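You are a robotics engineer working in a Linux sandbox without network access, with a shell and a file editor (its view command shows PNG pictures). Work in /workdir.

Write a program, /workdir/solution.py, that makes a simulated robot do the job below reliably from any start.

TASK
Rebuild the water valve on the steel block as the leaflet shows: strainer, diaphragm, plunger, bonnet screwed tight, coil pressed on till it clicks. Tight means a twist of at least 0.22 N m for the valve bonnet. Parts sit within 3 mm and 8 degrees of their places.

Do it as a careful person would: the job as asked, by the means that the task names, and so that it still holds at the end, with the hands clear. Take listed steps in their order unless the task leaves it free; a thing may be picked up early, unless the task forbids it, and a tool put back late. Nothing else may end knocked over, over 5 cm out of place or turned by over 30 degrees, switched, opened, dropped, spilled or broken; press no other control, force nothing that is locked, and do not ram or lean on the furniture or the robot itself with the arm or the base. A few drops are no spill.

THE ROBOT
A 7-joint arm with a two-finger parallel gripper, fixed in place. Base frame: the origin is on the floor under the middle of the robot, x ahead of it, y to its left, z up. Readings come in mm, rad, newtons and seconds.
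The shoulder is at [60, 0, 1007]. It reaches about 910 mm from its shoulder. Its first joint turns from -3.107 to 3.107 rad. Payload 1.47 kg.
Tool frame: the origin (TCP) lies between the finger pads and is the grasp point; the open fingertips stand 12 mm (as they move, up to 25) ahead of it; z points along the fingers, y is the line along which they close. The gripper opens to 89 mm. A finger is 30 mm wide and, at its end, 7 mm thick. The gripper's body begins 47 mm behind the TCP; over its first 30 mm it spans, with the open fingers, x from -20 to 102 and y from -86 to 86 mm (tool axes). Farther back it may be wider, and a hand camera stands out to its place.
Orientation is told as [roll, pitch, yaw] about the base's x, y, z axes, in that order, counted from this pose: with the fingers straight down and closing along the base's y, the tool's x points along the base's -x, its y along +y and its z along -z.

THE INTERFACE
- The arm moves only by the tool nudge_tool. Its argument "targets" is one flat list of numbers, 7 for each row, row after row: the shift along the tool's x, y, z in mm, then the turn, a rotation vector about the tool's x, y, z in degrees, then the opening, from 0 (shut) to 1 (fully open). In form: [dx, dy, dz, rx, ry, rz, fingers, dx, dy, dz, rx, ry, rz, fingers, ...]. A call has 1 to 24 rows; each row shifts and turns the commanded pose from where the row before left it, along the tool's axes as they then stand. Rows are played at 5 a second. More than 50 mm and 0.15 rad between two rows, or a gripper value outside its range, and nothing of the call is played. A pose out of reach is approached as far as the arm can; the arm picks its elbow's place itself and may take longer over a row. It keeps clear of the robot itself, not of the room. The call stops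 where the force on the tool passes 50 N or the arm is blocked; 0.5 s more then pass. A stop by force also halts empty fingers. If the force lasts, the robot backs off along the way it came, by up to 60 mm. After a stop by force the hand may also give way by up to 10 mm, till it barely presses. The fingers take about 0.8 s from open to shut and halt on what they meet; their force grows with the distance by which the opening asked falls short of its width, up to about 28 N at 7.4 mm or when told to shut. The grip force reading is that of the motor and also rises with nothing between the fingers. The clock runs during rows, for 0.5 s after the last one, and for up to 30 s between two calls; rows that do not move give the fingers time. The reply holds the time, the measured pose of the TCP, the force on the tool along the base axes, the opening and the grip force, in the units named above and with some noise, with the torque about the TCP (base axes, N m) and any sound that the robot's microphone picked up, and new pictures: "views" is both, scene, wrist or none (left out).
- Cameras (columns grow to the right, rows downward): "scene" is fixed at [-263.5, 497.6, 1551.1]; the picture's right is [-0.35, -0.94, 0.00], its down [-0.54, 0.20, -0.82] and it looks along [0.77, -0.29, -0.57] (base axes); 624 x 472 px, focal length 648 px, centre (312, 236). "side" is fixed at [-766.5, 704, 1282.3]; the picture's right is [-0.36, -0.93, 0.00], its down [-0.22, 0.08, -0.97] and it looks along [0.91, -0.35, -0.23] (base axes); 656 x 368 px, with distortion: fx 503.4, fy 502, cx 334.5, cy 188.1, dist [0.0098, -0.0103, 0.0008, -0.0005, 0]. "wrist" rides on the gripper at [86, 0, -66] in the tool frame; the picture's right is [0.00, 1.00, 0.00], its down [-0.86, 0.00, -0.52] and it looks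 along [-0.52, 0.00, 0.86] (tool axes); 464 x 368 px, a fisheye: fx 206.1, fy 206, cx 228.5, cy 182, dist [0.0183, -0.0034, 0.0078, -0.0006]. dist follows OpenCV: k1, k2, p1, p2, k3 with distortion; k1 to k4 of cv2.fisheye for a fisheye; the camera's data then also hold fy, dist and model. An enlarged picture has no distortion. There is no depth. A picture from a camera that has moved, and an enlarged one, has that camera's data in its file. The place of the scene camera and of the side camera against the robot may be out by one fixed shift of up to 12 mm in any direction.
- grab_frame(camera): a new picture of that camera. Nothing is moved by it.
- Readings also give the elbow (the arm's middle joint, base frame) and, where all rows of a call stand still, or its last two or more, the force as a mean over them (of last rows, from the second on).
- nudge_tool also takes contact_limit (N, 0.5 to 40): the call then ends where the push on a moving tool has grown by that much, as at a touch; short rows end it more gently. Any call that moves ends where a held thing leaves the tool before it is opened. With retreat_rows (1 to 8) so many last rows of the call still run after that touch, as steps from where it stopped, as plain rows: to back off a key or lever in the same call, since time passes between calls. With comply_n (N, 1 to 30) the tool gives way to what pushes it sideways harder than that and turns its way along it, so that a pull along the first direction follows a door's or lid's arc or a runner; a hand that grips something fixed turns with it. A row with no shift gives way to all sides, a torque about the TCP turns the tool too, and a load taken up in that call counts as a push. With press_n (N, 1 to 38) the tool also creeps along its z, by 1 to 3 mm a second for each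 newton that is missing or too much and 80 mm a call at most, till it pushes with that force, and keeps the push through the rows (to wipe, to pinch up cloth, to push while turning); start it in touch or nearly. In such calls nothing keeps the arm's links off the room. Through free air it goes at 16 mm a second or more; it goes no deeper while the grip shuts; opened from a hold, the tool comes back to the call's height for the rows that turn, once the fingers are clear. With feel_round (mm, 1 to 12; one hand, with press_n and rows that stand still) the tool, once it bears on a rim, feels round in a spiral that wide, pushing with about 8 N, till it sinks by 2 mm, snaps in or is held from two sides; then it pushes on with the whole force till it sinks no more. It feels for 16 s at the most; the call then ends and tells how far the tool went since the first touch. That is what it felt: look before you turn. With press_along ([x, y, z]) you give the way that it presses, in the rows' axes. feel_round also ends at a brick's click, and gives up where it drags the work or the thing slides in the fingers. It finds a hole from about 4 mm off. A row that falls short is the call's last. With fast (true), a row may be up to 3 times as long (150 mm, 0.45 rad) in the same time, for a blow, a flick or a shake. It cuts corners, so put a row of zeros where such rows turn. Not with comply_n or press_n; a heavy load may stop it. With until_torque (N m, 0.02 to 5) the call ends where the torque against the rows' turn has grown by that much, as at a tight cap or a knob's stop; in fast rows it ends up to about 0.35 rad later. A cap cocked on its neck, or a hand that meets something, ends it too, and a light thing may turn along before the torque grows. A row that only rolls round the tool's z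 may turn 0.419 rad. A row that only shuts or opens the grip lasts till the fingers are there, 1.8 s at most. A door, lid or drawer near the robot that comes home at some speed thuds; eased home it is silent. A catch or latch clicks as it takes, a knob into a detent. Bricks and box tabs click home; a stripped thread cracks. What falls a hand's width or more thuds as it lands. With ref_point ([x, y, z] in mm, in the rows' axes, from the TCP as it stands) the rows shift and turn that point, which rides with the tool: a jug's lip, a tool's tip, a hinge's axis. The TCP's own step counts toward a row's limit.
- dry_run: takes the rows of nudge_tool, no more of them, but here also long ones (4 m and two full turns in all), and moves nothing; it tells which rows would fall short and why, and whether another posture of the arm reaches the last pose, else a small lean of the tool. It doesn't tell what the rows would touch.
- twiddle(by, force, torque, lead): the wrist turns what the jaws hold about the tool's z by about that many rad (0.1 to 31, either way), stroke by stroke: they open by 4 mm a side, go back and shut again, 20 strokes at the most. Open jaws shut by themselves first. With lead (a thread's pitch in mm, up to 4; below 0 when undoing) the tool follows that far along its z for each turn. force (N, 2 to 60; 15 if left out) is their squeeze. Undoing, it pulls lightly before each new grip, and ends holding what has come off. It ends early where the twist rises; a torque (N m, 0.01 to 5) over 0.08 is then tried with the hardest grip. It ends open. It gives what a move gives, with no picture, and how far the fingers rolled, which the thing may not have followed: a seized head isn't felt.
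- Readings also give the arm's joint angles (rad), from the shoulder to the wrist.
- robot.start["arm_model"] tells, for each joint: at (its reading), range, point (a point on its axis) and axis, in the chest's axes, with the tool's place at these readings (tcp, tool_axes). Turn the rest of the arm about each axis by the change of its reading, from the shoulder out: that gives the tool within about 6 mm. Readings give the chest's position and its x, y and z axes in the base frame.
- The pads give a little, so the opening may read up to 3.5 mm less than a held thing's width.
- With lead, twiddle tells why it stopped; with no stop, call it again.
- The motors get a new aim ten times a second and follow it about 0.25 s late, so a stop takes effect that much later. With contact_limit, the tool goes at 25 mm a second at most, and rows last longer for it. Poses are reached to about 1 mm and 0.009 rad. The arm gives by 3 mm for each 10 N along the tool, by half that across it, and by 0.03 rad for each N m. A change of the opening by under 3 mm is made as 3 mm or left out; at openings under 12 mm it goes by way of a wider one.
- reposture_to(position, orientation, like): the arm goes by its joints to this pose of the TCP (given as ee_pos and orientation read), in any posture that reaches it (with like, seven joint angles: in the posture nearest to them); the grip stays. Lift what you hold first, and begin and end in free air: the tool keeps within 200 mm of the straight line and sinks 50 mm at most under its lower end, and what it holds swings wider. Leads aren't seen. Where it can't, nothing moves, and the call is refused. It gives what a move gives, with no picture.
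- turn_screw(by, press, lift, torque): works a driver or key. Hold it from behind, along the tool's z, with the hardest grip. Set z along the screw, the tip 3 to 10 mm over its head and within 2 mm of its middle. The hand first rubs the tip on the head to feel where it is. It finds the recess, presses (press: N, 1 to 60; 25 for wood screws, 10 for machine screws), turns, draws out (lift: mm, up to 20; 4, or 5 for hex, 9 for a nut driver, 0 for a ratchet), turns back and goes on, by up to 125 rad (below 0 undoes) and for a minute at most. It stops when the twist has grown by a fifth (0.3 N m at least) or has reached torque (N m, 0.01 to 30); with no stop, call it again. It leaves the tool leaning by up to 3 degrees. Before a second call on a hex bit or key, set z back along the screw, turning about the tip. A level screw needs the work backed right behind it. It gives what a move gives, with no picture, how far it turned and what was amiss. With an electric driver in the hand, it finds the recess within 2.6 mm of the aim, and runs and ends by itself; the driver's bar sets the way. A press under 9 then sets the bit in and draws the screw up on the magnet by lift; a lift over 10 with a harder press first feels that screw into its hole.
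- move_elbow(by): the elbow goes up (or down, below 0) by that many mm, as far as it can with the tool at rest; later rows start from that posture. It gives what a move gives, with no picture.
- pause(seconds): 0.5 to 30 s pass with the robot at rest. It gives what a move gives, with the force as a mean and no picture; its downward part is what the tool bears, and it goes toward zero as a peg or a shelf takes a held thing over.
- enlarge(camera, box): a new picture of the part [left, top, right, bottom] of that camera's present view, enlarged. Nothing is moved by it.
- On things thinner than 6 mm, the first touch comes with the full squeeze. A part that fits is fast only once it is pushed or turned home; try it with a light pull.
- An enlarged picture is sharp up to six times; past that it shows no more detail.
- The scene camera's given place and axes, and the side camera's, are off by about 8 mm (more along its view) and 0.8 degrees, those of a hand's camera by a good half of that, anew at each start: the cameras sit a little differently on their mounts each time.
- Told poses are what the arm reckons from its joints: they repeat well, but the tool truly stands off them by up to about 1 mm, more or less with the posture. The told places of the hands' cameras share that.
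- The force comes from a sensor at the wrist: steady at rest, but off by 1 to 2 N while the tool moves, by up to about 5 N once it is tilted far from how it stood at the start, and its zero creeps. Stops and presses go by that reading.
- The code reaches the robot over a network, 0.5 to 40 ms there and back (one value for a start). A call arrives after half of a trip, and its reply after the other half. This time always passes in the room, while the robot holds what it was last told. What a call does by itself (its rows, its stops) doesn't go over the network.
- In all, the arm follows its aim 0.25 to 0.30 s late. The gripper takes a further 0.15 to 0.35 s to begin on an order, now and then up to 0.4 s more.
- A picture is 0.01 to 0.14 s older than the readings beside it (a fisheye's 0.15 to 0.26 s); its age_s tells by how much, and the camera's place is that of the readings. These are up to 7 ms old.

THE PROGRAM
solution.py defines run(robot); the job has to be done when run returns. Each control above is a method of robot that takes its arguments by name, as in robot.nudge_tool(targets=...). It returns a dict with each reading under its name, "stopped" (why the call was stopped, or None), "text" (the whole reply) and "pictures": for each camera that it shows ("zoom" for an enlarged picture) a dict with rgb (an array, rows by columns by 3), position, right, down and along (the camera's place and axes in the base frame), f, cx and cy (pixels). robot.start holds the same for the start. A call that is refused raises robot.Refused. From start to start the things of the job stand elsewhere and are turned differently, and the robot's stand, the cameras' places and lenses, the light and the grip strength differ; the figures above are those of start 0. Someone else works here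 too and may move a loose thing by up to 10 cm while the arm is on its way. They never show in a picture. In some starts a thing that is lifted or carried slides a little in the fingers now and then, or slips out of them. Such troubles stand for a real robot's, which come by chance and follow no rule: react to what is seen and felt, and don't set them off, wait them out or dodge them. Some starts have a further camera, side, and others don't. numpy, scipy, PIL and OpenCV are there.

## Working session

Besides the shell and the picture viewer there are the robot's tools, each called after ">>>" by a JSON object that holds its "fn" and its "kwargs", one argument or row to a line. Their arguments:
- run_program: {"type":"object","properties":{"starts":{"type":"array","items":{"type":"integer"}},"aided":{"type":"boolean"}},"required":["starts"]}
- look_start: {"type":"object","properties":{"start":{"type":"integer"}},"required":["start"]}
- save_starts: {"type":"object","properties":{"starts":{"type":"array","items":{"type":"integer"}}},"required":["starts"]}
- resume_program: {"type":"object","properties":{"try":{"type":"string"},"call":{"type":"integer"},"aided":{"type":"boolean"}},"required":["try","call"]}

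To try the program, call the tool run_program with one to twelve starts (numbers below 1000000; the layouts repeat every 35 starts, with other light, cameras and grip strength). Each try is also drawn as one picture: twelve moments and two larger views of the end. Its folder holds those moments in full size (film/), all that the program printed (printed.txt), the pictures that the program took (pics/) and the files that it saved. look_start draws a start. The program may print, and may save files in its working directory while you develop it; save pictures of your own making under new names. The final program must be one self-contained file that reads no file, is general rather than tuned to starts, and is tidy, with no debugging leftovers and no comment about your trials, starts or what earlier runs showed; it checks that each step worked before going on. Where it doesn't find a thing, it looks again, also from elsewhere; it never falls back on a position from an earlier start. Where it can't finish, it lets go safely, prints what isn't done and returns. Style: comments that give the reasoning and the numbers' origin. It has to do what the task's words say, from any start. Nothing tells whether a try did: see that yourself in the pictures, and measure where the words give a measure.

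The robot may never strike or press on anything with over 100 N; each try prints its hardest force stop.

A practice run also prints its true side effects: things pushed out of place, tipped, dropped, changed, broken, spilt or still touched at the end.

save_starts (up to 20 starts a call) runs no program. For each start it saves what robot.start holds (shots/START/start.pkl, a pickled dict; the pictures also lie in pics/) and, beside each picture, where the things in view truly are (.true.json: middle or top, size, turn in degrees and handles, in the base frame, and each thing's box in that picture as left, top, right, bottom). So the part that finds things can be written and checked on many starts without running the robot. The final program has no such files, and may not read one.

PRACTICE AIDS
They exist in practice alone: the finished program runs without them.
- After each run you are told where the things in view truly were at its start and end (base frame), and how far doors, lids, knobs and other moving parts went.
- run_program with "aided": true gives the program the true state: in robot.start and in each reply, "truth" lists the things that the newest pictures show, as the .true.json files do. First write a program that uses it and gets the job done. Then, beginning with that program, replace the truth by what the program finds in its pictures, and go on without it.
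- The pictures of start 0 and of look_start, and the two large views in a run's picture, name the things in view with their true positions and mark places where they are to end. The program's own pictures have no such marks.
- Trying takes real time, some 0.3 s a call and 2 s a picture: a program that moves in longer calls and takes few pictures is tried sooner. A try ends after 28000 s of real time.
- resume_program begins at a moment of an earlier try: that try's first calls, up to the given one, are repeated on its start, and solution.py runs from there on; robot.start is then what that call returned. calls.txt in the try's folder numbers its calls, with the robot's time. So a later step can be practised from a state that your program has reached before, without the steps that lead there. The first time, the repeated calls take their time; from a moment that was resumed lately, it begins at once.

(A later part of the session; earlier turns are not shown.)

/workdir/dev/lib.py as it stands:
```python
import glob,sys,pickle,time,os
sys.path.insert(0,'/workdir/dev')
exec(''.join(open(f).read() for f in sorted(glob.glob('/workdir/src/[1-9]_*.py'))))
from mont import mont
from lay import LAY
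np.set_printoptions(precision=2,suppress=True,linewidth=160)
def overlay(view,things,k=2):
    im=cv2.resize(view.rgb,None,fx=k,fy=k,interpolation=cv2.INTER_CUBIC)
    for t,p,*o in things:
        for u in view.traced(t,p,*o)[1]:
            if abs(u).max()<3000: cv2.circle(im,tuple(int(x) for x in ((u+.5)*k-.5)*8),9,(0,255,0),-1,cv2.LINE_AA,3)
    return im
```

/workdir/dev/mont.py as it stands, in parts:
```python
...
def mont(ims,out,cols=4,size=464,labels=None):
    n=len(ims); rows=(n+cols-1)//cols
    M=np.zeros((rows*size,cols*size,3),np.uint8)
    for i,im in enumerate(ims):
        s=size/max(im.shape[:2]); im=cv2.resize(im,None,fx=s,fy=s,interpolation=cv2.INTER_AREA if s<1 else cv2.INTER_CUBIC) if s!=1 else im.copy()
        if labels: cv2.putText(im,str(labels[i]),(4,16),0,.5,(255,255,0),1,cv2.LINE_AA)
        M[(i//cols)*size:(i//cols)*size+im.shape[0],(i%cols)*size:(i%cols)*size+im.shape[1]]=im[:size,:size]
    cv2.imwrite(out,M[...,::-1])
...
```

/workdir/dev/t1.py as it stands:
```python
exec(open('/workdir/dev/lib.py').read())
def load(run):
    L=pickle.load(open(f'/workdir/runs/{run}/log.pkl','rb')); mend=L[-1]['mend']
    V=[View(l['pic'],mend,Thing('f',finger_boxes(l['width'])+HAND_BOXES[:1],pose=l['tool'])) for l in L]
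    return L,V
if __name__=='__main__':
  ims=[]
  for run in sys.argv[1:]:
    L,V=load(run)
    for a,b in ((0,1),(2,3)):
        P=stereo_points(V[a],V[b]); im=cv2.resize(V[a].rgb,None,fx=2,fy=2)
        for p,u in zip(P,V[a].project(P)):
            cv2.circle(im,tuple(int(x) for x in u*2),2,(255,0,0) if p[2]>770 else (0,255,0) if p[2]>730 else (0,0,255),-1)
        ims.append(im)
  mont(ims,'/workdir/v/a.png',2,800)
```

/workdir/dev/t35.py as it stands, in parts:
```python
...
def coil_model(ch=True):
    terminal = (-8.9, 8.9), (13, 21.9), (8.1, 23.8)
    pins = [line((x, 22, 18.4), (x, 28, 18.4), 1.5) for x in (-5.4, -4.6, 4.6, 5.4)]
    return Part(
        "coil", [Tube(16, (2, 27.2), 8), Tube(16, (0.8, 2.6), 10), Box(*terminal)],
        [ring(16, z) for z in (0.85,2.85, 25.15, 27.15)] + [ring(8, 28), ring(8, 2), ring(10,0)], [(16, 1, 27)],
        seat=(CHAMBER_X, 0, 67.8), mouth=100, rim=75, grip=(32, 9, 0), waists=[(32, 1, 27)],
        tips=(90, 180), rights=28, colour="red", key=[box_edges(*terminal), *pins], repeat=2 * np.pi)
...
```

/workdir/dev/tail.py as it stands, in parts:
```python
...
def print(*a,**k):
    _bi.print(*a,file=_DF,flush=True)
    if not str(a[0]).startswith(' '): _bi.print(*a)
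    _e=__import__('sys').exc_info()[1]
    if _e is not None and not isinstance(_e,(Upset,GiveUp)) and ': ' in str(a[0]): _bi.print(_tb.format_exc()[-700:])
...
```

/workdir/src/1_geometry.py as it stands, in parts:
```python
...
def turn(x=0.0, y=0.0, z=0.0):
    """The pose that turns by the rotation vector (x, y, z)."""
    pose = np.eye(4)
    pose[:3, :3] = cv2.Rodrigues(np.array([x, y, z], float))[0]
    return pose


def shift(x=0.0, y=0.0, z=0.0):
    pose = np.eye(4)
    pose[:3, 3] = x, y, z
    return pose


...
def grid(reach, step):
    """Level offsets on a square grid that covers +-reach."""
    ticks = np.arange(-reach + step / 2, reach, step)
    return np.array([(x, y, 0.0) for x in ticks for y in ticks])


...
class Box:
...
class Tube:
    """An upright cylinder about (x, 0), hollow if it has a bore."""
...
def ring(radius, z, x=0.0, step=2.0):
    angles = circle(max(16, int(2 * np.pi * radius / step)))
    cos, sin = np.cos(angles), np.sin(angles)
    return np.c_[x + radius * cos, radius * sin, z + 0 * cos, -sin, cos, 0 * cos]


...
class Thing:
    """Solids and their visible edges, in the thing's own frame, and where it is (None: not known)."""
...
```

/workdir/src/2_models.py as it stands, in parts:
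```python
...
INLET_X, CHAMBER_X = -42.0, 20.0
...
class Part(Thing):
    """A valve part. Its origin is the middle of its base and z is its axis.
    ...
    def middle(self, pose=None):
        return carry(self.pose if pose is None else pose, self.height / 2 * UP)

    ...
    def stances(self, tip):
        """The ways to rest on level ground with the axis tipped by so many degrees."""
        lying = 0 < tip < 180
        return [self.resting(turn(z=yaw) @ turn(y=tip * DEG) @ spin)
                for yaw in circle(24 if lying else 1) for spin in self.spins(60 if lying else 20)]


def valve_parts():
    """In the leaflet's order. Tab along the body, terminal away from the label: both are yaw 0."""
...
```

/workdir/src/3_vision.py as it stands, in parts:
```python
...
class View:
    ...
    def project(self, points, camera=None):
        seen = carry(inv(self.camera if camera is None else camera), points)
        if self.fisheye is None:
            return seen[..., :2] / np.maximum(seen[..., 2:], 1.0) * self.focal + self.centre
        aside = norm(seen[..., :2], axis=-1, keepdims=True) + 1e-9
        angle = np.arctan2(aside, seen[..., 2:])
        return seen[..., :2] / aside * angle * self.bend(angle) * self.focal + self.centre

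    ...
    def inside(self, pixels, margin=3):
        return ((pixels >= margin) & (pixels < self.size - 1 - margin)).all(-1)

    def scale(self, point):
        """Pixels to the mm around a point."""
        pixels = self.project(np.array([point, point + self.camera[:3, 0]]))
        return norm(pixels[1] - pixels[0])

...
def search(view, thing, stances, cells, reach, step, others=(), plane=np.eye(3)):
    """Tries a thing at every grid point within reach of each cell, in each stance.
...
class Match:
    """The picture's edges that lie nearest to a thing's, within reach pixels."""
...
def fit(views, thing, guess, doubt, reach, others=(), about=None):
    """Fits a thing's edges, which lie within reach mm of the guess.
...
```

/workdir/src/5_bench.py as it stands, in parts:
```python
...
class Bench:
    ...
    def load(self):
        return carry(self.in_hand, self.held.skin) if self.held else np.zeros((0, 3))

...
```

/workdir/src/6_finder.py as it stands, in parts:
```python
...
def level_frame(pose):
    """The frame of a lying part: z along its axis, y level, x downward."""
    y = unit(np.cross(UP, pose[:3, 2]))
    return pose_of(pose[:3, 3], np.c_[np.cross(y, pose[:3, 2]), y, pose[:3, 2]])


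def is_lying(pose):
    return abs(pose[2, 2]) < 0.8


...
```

View /workdir/v/a.png

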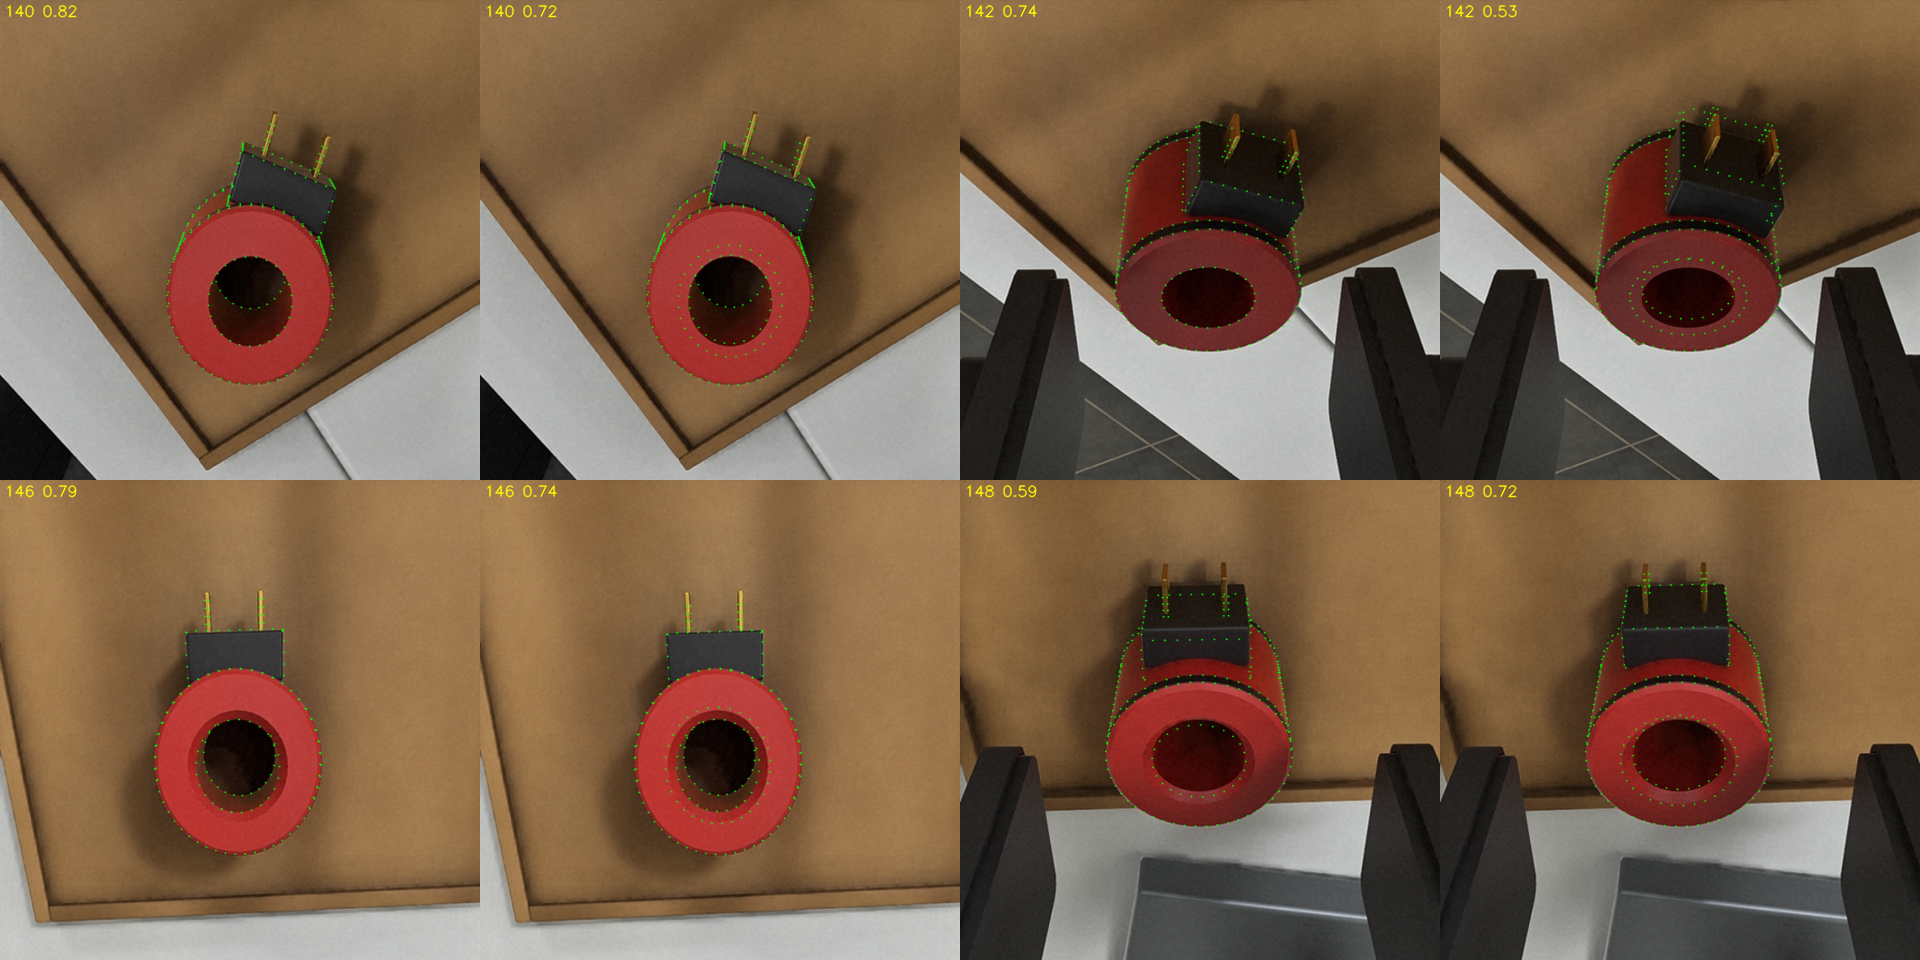

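```bash
cd /workdir/dev && cat > t36.py <<'E'
from t35 import *
c=coil_model(); FL=shift(z=28)@turn(y=np.pi)
L,V=load('030_start41')
for i in 145,146,148:
    f=[f for f in L[i]['fits'] if f['name']=='coil'][-1]
    p,s=fit([V[i]],c,f['pose']@FL,[3,3,.3,.015,.015,.1],1.0,())
    for name,rs,zs in ('outer',np.arange(9,10.3,.1),[0]),('inner',[8],np.arange(.8,2.6,.2)):
        o=[]
        for r in rs:
            for z in zs:
                t=Thing('x',[Box((90,91),(90,91),(0,1))],[ring(r,z,step=1)])
                m=Match(V[i],t,p,1.5); o.append(len(m.points)/len(m.sought))
        print(i,name,np.array(o))
L,V=load('031_start7'); ims=[];lab=[]
for i in range(38,60):
    F=[f for f in L[i]['fits'] if f['name']=='coil']
    if F and V[i].scale(F[-1]['pose'][:3,3])>3:
        f=F[-1]; out=[]
        for g in f['pose'],f['pose']@FL:
            p,s=fit([V[i]],c,g,[.5, 3, 3, .15, .04, .3],1.5,(),level_frame(g)); out.append(s)
            if len(ims)<12: ims.append(overlay(V[i],[(c,p)])); lab.append(f'{i} {s:.2f}')
        print(i,f['share'],out,L[i]['truth']['coil'],c.middle(f['pose']),f['pose'][:3,2],f['pose'][:3,1])
mont(ims,'/workdir/v/a.png',4,480,lab)
E
python3 t36.py
```

```text
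145 outer [0.18 0.49 0.72 0.9  0.93 0.93 0.92 0.92 0.9  0.82 0.55 0.21 0.   0.  ]
145 inner [1. 1. 1. 1. 1. 1. 1. 1. 1.]
146 outer [0.05 0.35 0.93 0.91 0.9  0.92 0.93 0.93 0.95 0.77 0.29 0.03 0.   0.  ]
146 inner [1. 1. 1. 1. 1. 1. 1. 1. 1.]
148 outer [0.52 0.7  0.89 0.93 0.92 0.88 0.85 0.75 0.77 0.74 0.31 0.08 0.   0.  ]
148 inner [0.64 1.   1.   1.   1.   1.   1.   0.66 0.44]
39 0.9029929730841774 [np.float64(0.881398646476778), np.float64(0.4822554391412057)] {'name': 'solenoid coil', 'centre': [368.0, 207.0, 772.0], 'size': [32.0, 38.0, 28.0], 'yaw': 106.0, 'tilt': 0, 'foot_top_z': [758.0, 786.0]} [370.78 208.04 771.25] [-0.  0.  1.] [-0.96 -0.29  0.  ]
40 0.9093260743864994 [np.float64(0.9052746305486935), np.float64(0.4887636373031534)] {'name': 'solenoid coil', 'centre': [369.0, 207.0, 790.0], 'size': [32.0, 38.0, 28.0], 'yaw': 106.0, 'tilt': 0, 'foot_top_z': [776.0, 804.0]} [371.8  208.24 789.08] [-0.01 -0.    1.  ] [-0.96 -0.28 -0.01]
47 0.2461133626805069 [np.float64(0.20829307285325438), np.float64(0.2624000945001252)] {'name': 'solenoid coil', 'centre': [370.0, 208.0, 777.0], 'size': [32.0, 38.0, 28.0], 'yaw': -150.0, 'tilt': 90, 'foot_top_z': [756.0, 798.0]} [372.59 211.5  771.17] [-0.    0.01  1.  ] [-0.66 -0.75  0.01]
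48 0.22356345406400502 [np.float64(0.19951191014014885), np.float64(0.2765860082619499)] {'name': 'solenoid coil', 'centre': [370.0, 208.0, 777.0], 'size': [32.0, 38.0, 28.0], 'yaw': -150.0, 'tilt': 90, 'foot_top_z': [756.0, 798.0]} [481.91  61.03 763.22] [ 0.01 -0.    1.  ] [ 0.55 -0.84 -0.01]
49 0.3940726112035331 [np.float64(0.2943792293098971), np.float64(0.29248574186997245)] {'name': 'solenoid coil', 'centre': [370.0, 208.0, 777.0], 'size': [32.0, 38.0, 28.0], 'yaw': -150.0, 'tilt': 90, 'foot_top_z': [756.0, 798.0]} [451.07  40.39 773.64] [-0.98  0.18  0.02] [-0.17 -0.86 -0.48]
50 0.6375141698143454 [np.float64(0.6586013904300168), np.float64(0.5443015316839359)] {'name': 'solenoid coil', 'centre': [370.0, 208.0, 777.0], 'size': [32.0, 38.0, 28.0], 'yaw': -150.0, 'tilt': 90, 'foot_top_z': [756.0, 798.0]} [370.73 207.57 776.46] [-0.51  0.86 -0.03] [0.06 0.08 1.  ]
51 0.41266443081178417 [np.float64(0.441786463817491), np.float64(0.4396692338651952)] {'name': 'solenoid coil', 'centre': [370.0, 208.0, 777.0], 'size': [32.0, 38.0, 28.0], 'yaw': -150.0, 'tilt': 90, 'foot_top_z': [756.0, 798.0]} [369.27 208.17 774.2 ] [ 0.51 -0.86  0.03] [0.31 0.22 0.92]
52 0.2673854887069831 [np.float64(0.2799920568788826), np.float64(0.26127479464749104)] {'name': 'solenoid coil', 'centre': [370.0, 208.0, 777.0], 'size': [32.0, 38.0, 28.0], 'yaw': -150.0, 'tilt': 90, 'foot_top_z': [756.0, 798.0]} [370.21 209.39 771.24] [-0.01  0.   -1.  ] [-0.72 -0.7   0.  ]
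53 0.20054228373697025 [np.float64(0.26946713776857545), np.float64(0.21785135237324166)] {'name': 'solenoid coil', 'centre': [370.0, 208.0, 777.0], 'size': [32.0, 38.0, 28.0], 'yaw': -150.0, 'tilt': 90, 'foot_top_z': [756.0, 798.0]} [481.54  59.13 763.13] [ 0.   -0.02 -1.  ] [ 0.66 -0.75  0.02]
56 0.5772875108593298 [np.float64(0.6165205878515799), np.float64(0.5498529355333573)] {'name': 'solenoid coil', 'centre': [370.0, 208.0, 777.0], 'size': [32.0, 38.0, 28.0], 'yaw': -150.0, 'tilt': 90, 'foot_top_z': [756.0, 798.0]} [370.6  207.07 775.66] [-0.51  0.86 -0.02] [0.08 0.07 0.99]
```

```bash
cd /workdir/dev && sed -i 's/ring(8, 2), ring(10,0)/ring(8, 1.5), ring(9.5,0)/; s/Tube(16, (2, 27.2), 8), Tube(16, (0.8, 2.6), 10)/Tube(16, (1.5, 27.2), 8), Tube(16, (0.8, 2.6), 9.5)/' t35.py && cat > t37.py <<'E'
from t35 import *
c=coil_model(); FL=shift(z=28)@turn(y=np.pi)
ims=[];lab=[]
for run in '031_start7','031_start9':
  L,V=load(run)
  for i,l in enumerate(L):
    t=l['truth'].get('coil')
    F=[f for f in l['fits'] if f['name']=='coil']
    if F and t and t['tilt']>50 and V[i].scale(F[-1]['pose'][:3,3])>3 and norm(c.middle(F[-1]['pose'])-t['centre'])<8 and is_lying(F[-1]['pose']):
        f=F[-1]; out=[]; 
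        for g in f['pose'],f['pose']@FL:
            g=shift(z=l['table']+24-c.middle(g)[2])@g
            p,s=fit([V[i]],c,g,[.5, 3, 3, .15, .04, .3],1.5,(),level_frame(g)); out.append((s,p))
        s,p=max(out,key=lambda e:e[0])
        if len(ims)<12: ims.append(overlay(V[i],[(c,p)])); lab.append(f'{run} {i} {s:.2f}')
        print(run,i,f'{f["share"]:.2f}',np.array([o[0] for o in out]),t['centre'],t['yaw'],c.middle(p),p[:3,2],p[:3,1],l['table'],[round(x['share'],2) for x in F])
mont(ims,'/workdir/v/a.png',4,480,lab)
E
python3 t37.py
```

```text
031_start7 50 0.64 [0.7  0.61] [370.0, 208.0, 777.0] -150.0 [369.42 207.47 773.47] [-0.51  0.86 -0.03] [0.06 0.07 1.  ] 749.6429524706899 [np.float64(0.54), np.float64(0.53), np.float64(0.72), np.float64(0.64)]
031_start7 51 0.41 [0.43 0.43] [370.0, 208.0, 777.0] -150.0 [369.49 207.47 773.65] [-0.51  0.86 -0.03] [0.31 0.22 0.92] 749.6429524706899 [np.float64(0.4), np.float64(0.55), np.float64(0.55), np.float64(0.41)]
031_start7 56 0.58 [0.63 0.55] [370.0, 208.0, 777.0] -150.0 [369.26 207.26 774.08] [-0.51  0.86 -0.02] [0.09 0.08 0.99] 749.6429524706899 [np.float64(0.55), np.float64(0.56), np.float64(0.58)]
031_start9 69 0.67 [0.73 0.59] [584.0, 283.0, 777.0] 1.0 [583.35 285.13 773.87] [ 0.02 -1.   -0.03] [ 0.02 -0.03  1.  ] 749.9024258369374 [np.float64(0.42), np.float64(0.52), np.float64(0.68), np.float64(0.67)]
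031_start9 78 0.61 [0.48 0.43] [584.0, 283.0, 777.0] 1.0 [583.25 284.06 773.66] [ 0.02 -1.   -0.01] [-0.07 -0.01  1.  ] 749.9024258369374 [np.float64(0.31), np.float64(0.65), np.float64(0.61)]
```

View /workdir/v/a.png

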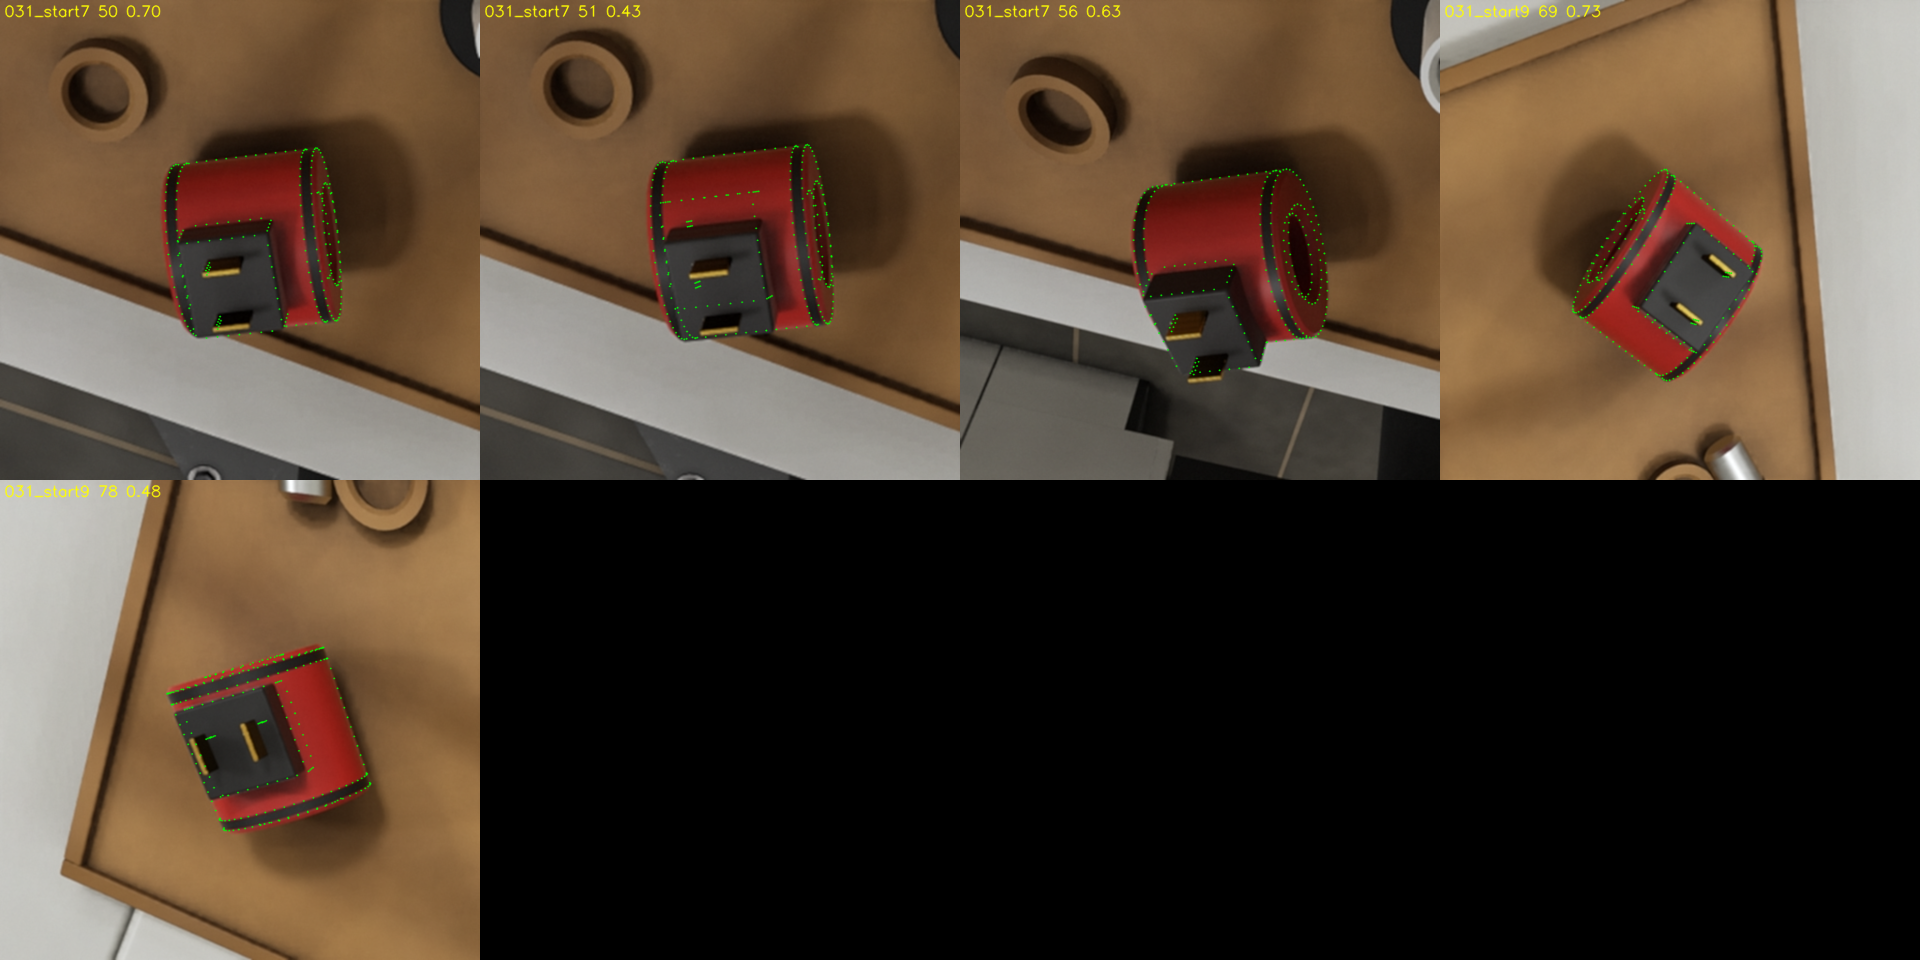

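```bash
cd /workdir/runs && grep -H "left the tool" */printed.txt | grep -v "^03[01]" | grep -v "^.*nudge_tool stopped" | cut -c1-90 | head -60; grep -H -E "nowhere|does not come to stand|no room" */printed.txt | cut -c1-150 | tail -20
```

```text
021_start1/printed.txt:fit the diaphragm: the move was stopped (stopped in row 11: the hel
021_start7/printed.txt:fit the diaphragm: the move was stopped (stopped in row 9: the held
024_start1/printed.txt:fit the strainer: the move was stopped (stopped in row 5: the held 
024_start11/printed.txt:fit the strainer: the move was stopped (stopped in row 13: the hel
024_start11/printed.txt:fit the diaphragm: the move was stopped (stopped in row 4: the hel
024_start11/printed.txt:fit the coil: the move was stopped (stopped in row 4: the held thi
024_start12/printed.txt:fit the strainer: the move was stopped (stopped in row 4: the held
024_start12/printed.txt:fit the bonnet: the move was stopped (stopped in row 5: the held t
024_start3/printed.txt:fit the coil: the move was stopped (stopped in row 5: the held thin
026_start12/printed.txt:fit the strainer: the move was stopped (stopped in row 4: the held
026_start12/printed.txt:fit the strainer: the move was stopped (stopped in row 5: the held
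026_start12/printed.txt:fit the bonnet: the move was stopped (stopped in row 4: the held t
026_start16/printed.txt:fit the strainer: the move was stopped (stopped in row 4: the held
026_start17/printed.txt:press the coil home: the move was stopped (stopped in row 3: the h
027_start22/printed.txt:fit the bonnet: the move was stopped (stopped in row 9: the held t
028_start36/printed.txt:fit the bonnet: the move was stopped (stopped in row 5: the held t
028_start41/printed.txt:fit the coil: the move was stopped (stopped in row 12: the held th
028_start42/printed.txt:fit the coil: the move was stopped (stopped in row 5: the held thi
029_start41/printed.txt:fit the strainer: the move was stopped (stopped in row 4: the held
018_start0/printed.txt:fit the bonnet: there is no room to take the toppled bonnet
018_start0/printed.txt:fit the bonnet: there is no room to take the toppled bonnet
021_start1/printed.txt:fit the diaphragm: there is no room to put the diaphragm down
021_start1/printed.txt:fit the diaphragm: there is no room to put the diaphragm down
021_start1/printed.txt:fit the diaphragm: there is no room to put the diaphragm down
021_start1/printed.txt:fit the diaphragm: there is no room to put the diaphragm down
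021_start1/printed.txt:fit the diaphragm: there is no room to put the diaphragm down
021_start1/printed.txt:fit the diaphragm: there is no room to put the diaphragm down
021_start3/printed.txt:fit the strainer: there is no room to take the toppled strainer
021_start3/printed.txt:fit the strainer: there is no room to take the toppled strainer
021_start3/printed.txt:fit the strainer: there is no room to take the toppled strainer
021_start3/printed.txt:fit the strainer: there is no room to take the toppled strainer
021_start3/printed.txt:fit the strainer: there is no room to take the toppled strainer
021_start3/printed.txt:fit the strainer: there is no room to take the toppled strainer
021_start4/printed.txt:fit the diaphragm: there is no room to put the diaphragm down
021_start4/printed.txt:fit the diaphragm: there is no room to put the diaphragm down
021_start4/printed.txt:fit the diaphragm: there is no room to put the diaphragm down
021_start4/printed.txt:fit the diaphragm: there is no room to put the diaphragm down
021_start4/printed.txt:fit the diaphragm: there is no room to put the diaphragm down
021_start4/printed.txt:fit the diaphragm: there is no room to put the diaphragm down
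```

```bash
cd /workdir/runs && grep -H -E "^MOVED.* t(9[0-9]|8[0-9]|1[0-9][0-9]) " 02[0-9]*/dbg.txt 030*/dbg.txt | cut -c1-140 | head -40; ls | wc -l
```

```text
024_start3/dbg.txt:MOVED [90] bonnet [511.0, 193.0, 781.0] -> [515.0, 200.0, 781.0] t90 tcp [533.3, 259.6, 786.3]
024_start3/dbg.txt:MOVED [92] bonnet [515.0, 200.0, 781.0] -> [505.0, 181.0, 781.0] t90 tcp [533.3, 259.5, 786.3]
024_start3/dbg.txt:MOVED [94] bonnet [505.0, 181.0, 781.0] -> [499.0, 169.0, 781.0] t90 tcp [515.0, 269.8, 797.6]
026_start15/dbg.txt:MOVED [117] bonnet [457.0, 275.0, 781.0] -> [456.0, 267.0, 781.0] t90 tcp [393.4, 335.1, 795.2]
026_start15/dbg.txt:MOVED [119] bonnet [456.0, 267.0, 781.0] -> [458.0, 284.0, 781.0] t90 tcp [392.7, 334.8, 812.9]
027_start25/dbg.txt:MOVED [81] bonnet [400.0, 365.0, 781.0] -> [386.0, 373.0, 781.0] t90 tcp [338.5, 411.6, 815.7]
027_start25/dbg.txt:MOVED [82] bonnet [386.0, 373.0, 781.0] -> [409.0, 346.0, 775.0] t114 tcp [338.7, 412.2, 860.2]
027_start26/dbg.txt:MOVED [187] bonnet [490.0, 195.0, 781.0] -> [477.0, 219.0, 780.0] t90 tcp [492.0, 250.0, 812.9]
029_start41/dbg.txt:MOVED [100] bonnet [532.0, 112.0, 781.0] -> [495.0, 117.0, 775.0] t114 tcp [558.3, 161.2, 847.7]
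029_start41/dbg.txt:MOVED [123] bonnet [494.0, 117.0, 775.0] -> [497.0, 111.0, 775.0] t113 tcp [484.3, 135.2, 803.7]
030_start103/dbg.txt:MOVED [134] bonnet [423.0, 236.0, 781.0] -> [409.0, 217.0, 775.0] t114 tcp [453.9, 311.9, 816.0]
030_start38/dbg.txt:MOVED [217] bonnet [511.0, 194.0, 781.0] -> [534.0, 239.0, 781.0] t90 tcp [489.5, 269.4, 814.0]
030_start41/dbg.txt:MOVED [70] bonnet [532.0, 112.0, 781.0] -> [470.0, 141.0, 775.0] t114 tcp [560.4, 161.2, 843.4]
95
```

```bash
cd /workdir/runs && sed -n 5,34p 030_start41/dbg.txt | cut -c1-210; echo; grep -n -B6 "^MOVED.*bonnet" 030_start38/dbg.txt 030_start103/dbg.txt | cut -c1-210
```

```text
  [44s pic 11 cpu 0.6] map_obstacles [699.92  14.62 749.79] y-174.3 t59.6 w440 clutter 0 TRUE [710.0, -85.0, 883.0] y-174.0 t0
  [47s pic 13 cpu 0.3] measure coil 0.82 err [-0.28  0.36 -0.1 ] y-54.3/-55.0 t0.6/0
  [47s pic 13 cpu 0.7] hunt coil err [-0.28  0.36 -0.1 ] y-54.3/-55.0 t0.6/0
  [47s pic 14 cpu 0.1] measure diaphragm 0.95 err [-1.33  0.29 -0.2 ] y-1.6/-105.0 t0.4/0
  [47s pic 14 cpu 0.5] hunt diaphragm err [-1.33  0.29 -0.2 ] y-1.6/-105.0 t0.4/0
  [47s pic 15 cpu 0.3] measure strainer 0.91 err [-0.69  1.28  0.11] y-0.7/179.0 t0.7/0
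  [47s pic 15 cpu 0.6] hunt strainer err [-0.69  1.28  0.11] y-0.7/179.0 t0.7/0
  [47s pic 16 cpu 0.1] measure bonnet 0.32 err [-34.84  63.32   4.76] y6.8/57.0 t1.2/90
  [47s pic 17 cpu 0.1] measure bonnet 0.73 err [-0.7   0.34  0.13] y-23.1/57.0 t89.3/90
  [47s pic 17 cpu 9.5] hunt bonnet err [-0.7   0.34  0.13] y-23.1/57.0 t89.3/90
  [47s pic 18 cpu 0.1] measure plunger 0.94 err [-0.47  0.61 -0.16] y-0.0/179.0 t0.4/0
  [47s pic 18 cpu 0.6] hunt plunger err [-0.47  0.61 -0.16] y-0.0/179.0 t0.4/0
  [47s pic 18 cpu 11.9] survey strainer 
  [65s pic 19 cpu 0.3] measure strainer 0.82 err [-0.    0.19  0.19] y179.0/179.0 t0.9/0
  [65s pic 21 cpu 0.3] measure strainer 0.83 err [-0.    0.18  0.19] y179.0/179.0 t0.9/0
MOVED [70] bonnet [532.0, 112.0, 781.0] -> [470.0, 141.0, 775.0] t114 tcp [560.4, 161.2, 843.4]
MOVED [70] coil [436.0, 96.0, 772.0] -> [431.0, 95.0, 772.0] t0 tcp [560.4, 161.2, 843.4]
  [73s pic 22 cpu 0.2] measure strainer 0.87 err [ 0.18  0.38 -0.08] y-1.5/179.0 t0.6/0
    stance strainer 0.95 rise 0.3 lean 0.1 err [-0.02  0.28  0.19] y-1.3/179.0 t0.7/0
      [79] nudge_tool stopped: stopped in row 5: the held thing left the tool; the commanded pose is  F=[0.2, -0.1, 0.0] T=[0.01, 0.03, 0.0]
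fit the strainer: the move was stopped (stopped in row 5: the held thing left the tool; the commanded pose is now the measured one)
  [86s pic 22 cpu 0.0] recover 
  [88s pic 24 cpu 0.1] measure plunger 0.94 err [-0.67  0.59 -0.15] y-0.0/179.0 t0.5/0
  [88s pic 25 cpu 0.1] measure bonnet 0.02 err [ 58.81 -35.68   6.43] y-14.4/-12.0 t89.2/114
  [88s pic 26 cpu 0.3] measure coil 0.82 err [-0.52  0.42  0.02] y-53.0/-54.0 t0.6/0
  [88s pic 27 cpu 0.2] measure strainer 0.94 err [-1.05  0.97  0.04] y173.2/173.0 t0.9/0
  [88s pic 27 cpu 0.6] hunt strainer err [-1.05  0.97  0.04] y173.2/173.0 t0.9/0
  [88s pic 28 cpu 0.2] measure bonnet 0.29 err [26.68 33.56 10.76] y-7.4/-12.0 t1.8/114
  [88s pic 29 cpu 0.2] measure bonnet 0.29 err [  45.28 -182.77   -0.96] y27.2/-12.0 t86.7/114
  [88s pic 30 cpu 0.2] measure bonnet 0.19 err [-1.5   5.44  4.79] y-162.2/-12.0 t91.5/114

030_start38/dbg.txt-69-  [195s pic 62 cpu 0.2] measure bonnet 0.70 err [-0.    0.63  0.35] y39.5/-13.0 t89.4/90
030_start38/dbg.txt-70-  [195s pic 62 cpu 0.5] survey diaphragm 
030_start38/dbg.txt-71-  [204s pic 63 cpu 0.1] measure diaphragm 0.93 err [-0.34 -0.29 -0.05] y-0.8/-25.0 t0.4/0
030_start38/dbg.txt-72-  [204s pic 65 cpu 0.1] measure plunger 0.90 err [-1.07  0.7  -0.29] y4.0/79.0 t0.4/0
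030_start38/dbg.txt-73-  [212s pic 66 cpu 0.1] measure diaphragm 0.72 err [-0.59  0.54 -0.08] y4.2/-25.0 t0.3/0
030_start38/dbg.txt-74-    stance diaphragm 0.96 rise -1.2 lean 0.1 err [-0.55 -0.45 -1.26] y5.4/-25.0 t0.3/0
030_start38/dbg.txt:75:MOVED [217] bonnet [511.0, 194.0, 781.0] -> [534.0, 239.0, 781.0] t90 tcp [489.5, 269.4, 814.0]
--
030_start103/dbg.txt-23-  [104s pic 28 cpu 11.0] survey strainer 
030_start103/dbg.txt-24-  [121s pic 29 cpu 0.2] measure strainer 0.86 err [-0.45  0.26 -0.85] y13.0/-167.0 t1.0/0
030_start103/dbg.txt-25-  [121s pic 31 cpu 0.3] measure strainer 0.84 err [-0.44  0.27 -0.87] y13.0/-167.0 t1.1/0
030_start103/dbg.txt-26-  [121s pic 32 cpu 0.1] measure bonnet 0.59 err [-0.44  0.57 -0.37] y107.7/169.0 t88.2/90
030_start103/dbg.txt-27-  [129s pic 33 cpu 0.2] measure strainer 0.82 err [-0.53  1.24 -0.66] y-167.2/-167.0 t0.8/0
030_start103/dbg.txt-28-    stance strainer 0.68 rise 0.7 lean 1.8 err [-0.7   0.7   0.06] y-170.0/-167.0 t1.7/0
030_start103/dbg.txt:29:MOVED [134] bonnet [423.0, 236.0, 781.0] -> [409.0, 217.0, 775.0] t114 tcp [453.9, 311.9, 816.0]
```

```bash
cd /workdir/dev && cat > t38.py <<'E'
from t1 import *
def plunger_model(b=(13.2,14.8)):
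    return Part("plunger", [Tube(5, (1.2, 26.8)), Tube(3.8, (0, 28))],
        [ring(5, z, step=1.5) for z in (1.2, *b, 26.8)] + [ring(3.8, z, step=1.5) for z in (0,28)], [(5, 1.2, 26.8)],
        seat=(CHAMBER_X, 0, 57), mouth=64, rim=63, grip=(10, 13, 5), waists=[(10, 1, 26.8)], tips=(90,), rights=10)
if __name__=='__main__':
  old=valve_parts()[2]
  for run in '031_start9','031_start7':
    L,V=load(run)
    for i,l in enumerate(L):
        t=l['truth'].get('plunger')
        if not t or t['tilt']<50 or l['width']<12: continue
        c=np.array(t['centre'],float); v=V[i]
        if not v.inside(v.project(c),20) or v.scale(c)<.8: continue
        out=[]
        for pl in old,plunger_model():
            cells=[np.r_[c[:2],l['table']+8]+(5,-7,0)+o for o in grid(52.5,35)]
            cells=[x for x in cells if v.inside(v.project(x))]
            r=search(v,pl,pl.stances(90),cells,17.5,2.5)
            F=[]
            for sc,g in r:
                p,s=fit([v],pl,g,[.5,3,3,.15,.04,.3],2.5,(),level_frame(g)); F.append((round(sc+s,2),round(s,2),round(norm((pl.middle(p)-c)[:2]),1)))
            F.sort(reverse=True); out.append(np.array(F[:2]).ravel())
        print(run,i,f'scale {v.scale(c):.1f}',c,*out)
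E
time python3 t38.py
```

```text
031_start9 27 scale 3.4 [560. 232. 763.] [ 0.99  0.44  0.9   0.71  0.22 12.3 ] [ 0.92  0.39  0.6   0.69  0.21 12.2 ]
031_start9 28 scale 9.0 [560. 232. 763.] [ 1.43  0.86  1.5   0.83  0.32 11.8 ] [ 1.41  0.86  1.2   0.8   0.3  11.5 ]
031_start9 29 scale 9.0 [560. 232. 763.] [ 1.36  0.8   0.9   0.68  0.22 14.4 ] [ 1.4   0.84  1.2   0.71  0.24 13.8 ]
031_start9 30 scale 9.0 [560. 232. 763.] [ 1.42  0.86  1.3   0.77  0.25 13.2 ] [ 1.45  0.88  1.    0.81  0.28 13.1 ]
031_start9 31 scale 9.0 [560. 232. 763.] [ 1.17  0.6   1.    0.38  0.11 27.6 ] [ 1.18  0.62  1.3   0.38  0.13 26.8 ]
031_start9 32 scale 9.1 [560. 232. 763.] [ 1.29  0.73  1.4   0.77  0.28 11.5 ] [ 1.16  0.61  1.3   0.76  0.25 13.4 ]
031_start9 33 scale 0.9 [560. 232. 763.] [ 0.67  0.24 12.6   0.64  0.21  7.9 ] [ 0.68  0.26 15.3   0.58  0.15  3.2 ]
031_start9 36 scale 6.7 [560. 232. 763.] [ 1.3   0.73  1.3   0.67  0.19 16.1 ] [ 1.38  0.81  1.4   0.7   0.22 14.1 ]
031_start9 38 scale 6.3 [560. 232. 763.] [ 1.17  0.6   1.6   0.74  0.26 14.1 ] [ 1.35  0.78  1.4   0.67  0.2  14.2 ]
031_start9 41 scale 6.6 [560. 232. 763.] [ 1.22  0.65  1.4   0.66  0.18 16.2 ] [ 1.35  0.78  1.5   0.74  0.27 12.9 ]
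031_start9 42 scale 0.9 [560. 232. 763.] [ 0.8   0.35 14.5   0.69  0.27 16.2 ] [ 0.78  0.33 14.4   0.64  0.24 15.8 ]
031_start9 44 scale 6.5 [560. 232. 763.] [ 1.16  0.61  1.3   0.73  0.28 14.6 ] [ 1.27  0.73  1.5   0.7   0.27 14.4 ]
031_start9 50 scale 1.3 [560. 232. 763.] [ 0.61  0.27 37.4   0.6   0.19 13.7 ] [ 0.68  0.25 14.3   0.53  0.11 10.2 ]
031_start9 52 scale 6.6 [560. 232. 763.] [ 1.24  0.67  1.3   0.67  0.26 23.4 ] [ 1.42  0.86  1.5   0.77  0.26 13.2 ]
031_start9 53 scale 7.1 [560. 232. 763.] [ 1.15  0.58  1.5   0.67  0.17 16.3 ] [ 1.4   0.84  1.5   0.77  0.27 13.2 ]
031_start9 55 scale 3.9 [560. 232. 763.] [ 0.68  0.11 11.5   0.67  0.19 17.4 ] [ 0.74  0.17 11.5   0.66  0.19 17.3 ]
031_start9 56 scale 3.2 [560. 232. 763.] [ 0.76  0.27 10.5   0.76  0.   59.9 ] [ 0.76  0.   59.9   0.74  0.2  21.9 ]
031_start9 62 scale 1.0 [560. 232. 763.] [ 0.77  0.33 17.3   0.64  0.27 43.3 ] [ 0.77  0.34 17.1   0.73  0.35 43.3 ]
031_start9 70 scale 6.5 [560. 232. 763.] [ 1.38  0.81  1.3   0.73  0.24 14.2 ] [ 1.37  0.81  1.6   0.77  0.28 14.4 ]
031_start9 71 scale 6.2 [560. 232. 763.] [ 1.41  0.85  1.3   0.73  0.23 14.5 ] [ 1.39  0.83  1.6   0.8   0.3  14.5 ]
031_start9 74 scale 6.6 [560. 232. 763.] [ 1.4   0.83  1.3   0.74  0.25 13.2 ] [ 1.37  0.8   1.6   0.77  0.27 14.5 ]
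031_start9 75 scale 1.1 [560. 232. 763.] [ 0.81  0.37 16.8   0.74  0.32  2.6 ] [ 0.63  0.19 13.2   0.61  0.24 15.6 ]
031_start9 79 scale 5.7 [560. 232. 763.] [ 1.15  0.59  2.    0.75  0.25 16.2 ] [ 1.11  0.58  2.1   0.72  0.22 16.1 ]
031_start9 80 scale 5.6 [560. 232. 763.] [ 1.14  0.59  2.2   0.74  0.22 15.4 ] [ 1.07  0.55  2.3   0.73  0.22 16.  ]
031_start9 82 scale 5.5 [560. 232. 763.] [ 1.11  0.57  2.1   0.64  0.14 15.4 ] [ 0.89  0.37  2.1   0.75  0.24 16.2 ]
031_start9 83 scale 6.0 [560. 232. 763.] [ 1.16  0.61  2.    0.71  0.27 18.  ] [ 1.09  0.57  2.1   0.7   0.2  16.2 ]
031_start9 86 scale 2.2 [560. 232. 763.] [ 0.91  0.39  1.7   0.68  0.25 58.8 ] [ 0.95  0.44  1.5   0.64  0.18 13.8 ]
031_start9 88 scale 4.7 [560. 232. 763.] [ 0.98  0.43  1.3   0.64  0.16 14.1 ] [ 1.09  0.53  1.3   0.68  0.19 14.8 ]
real	0m27.675s
user	0m26.189s
sys	0m1.180s
```

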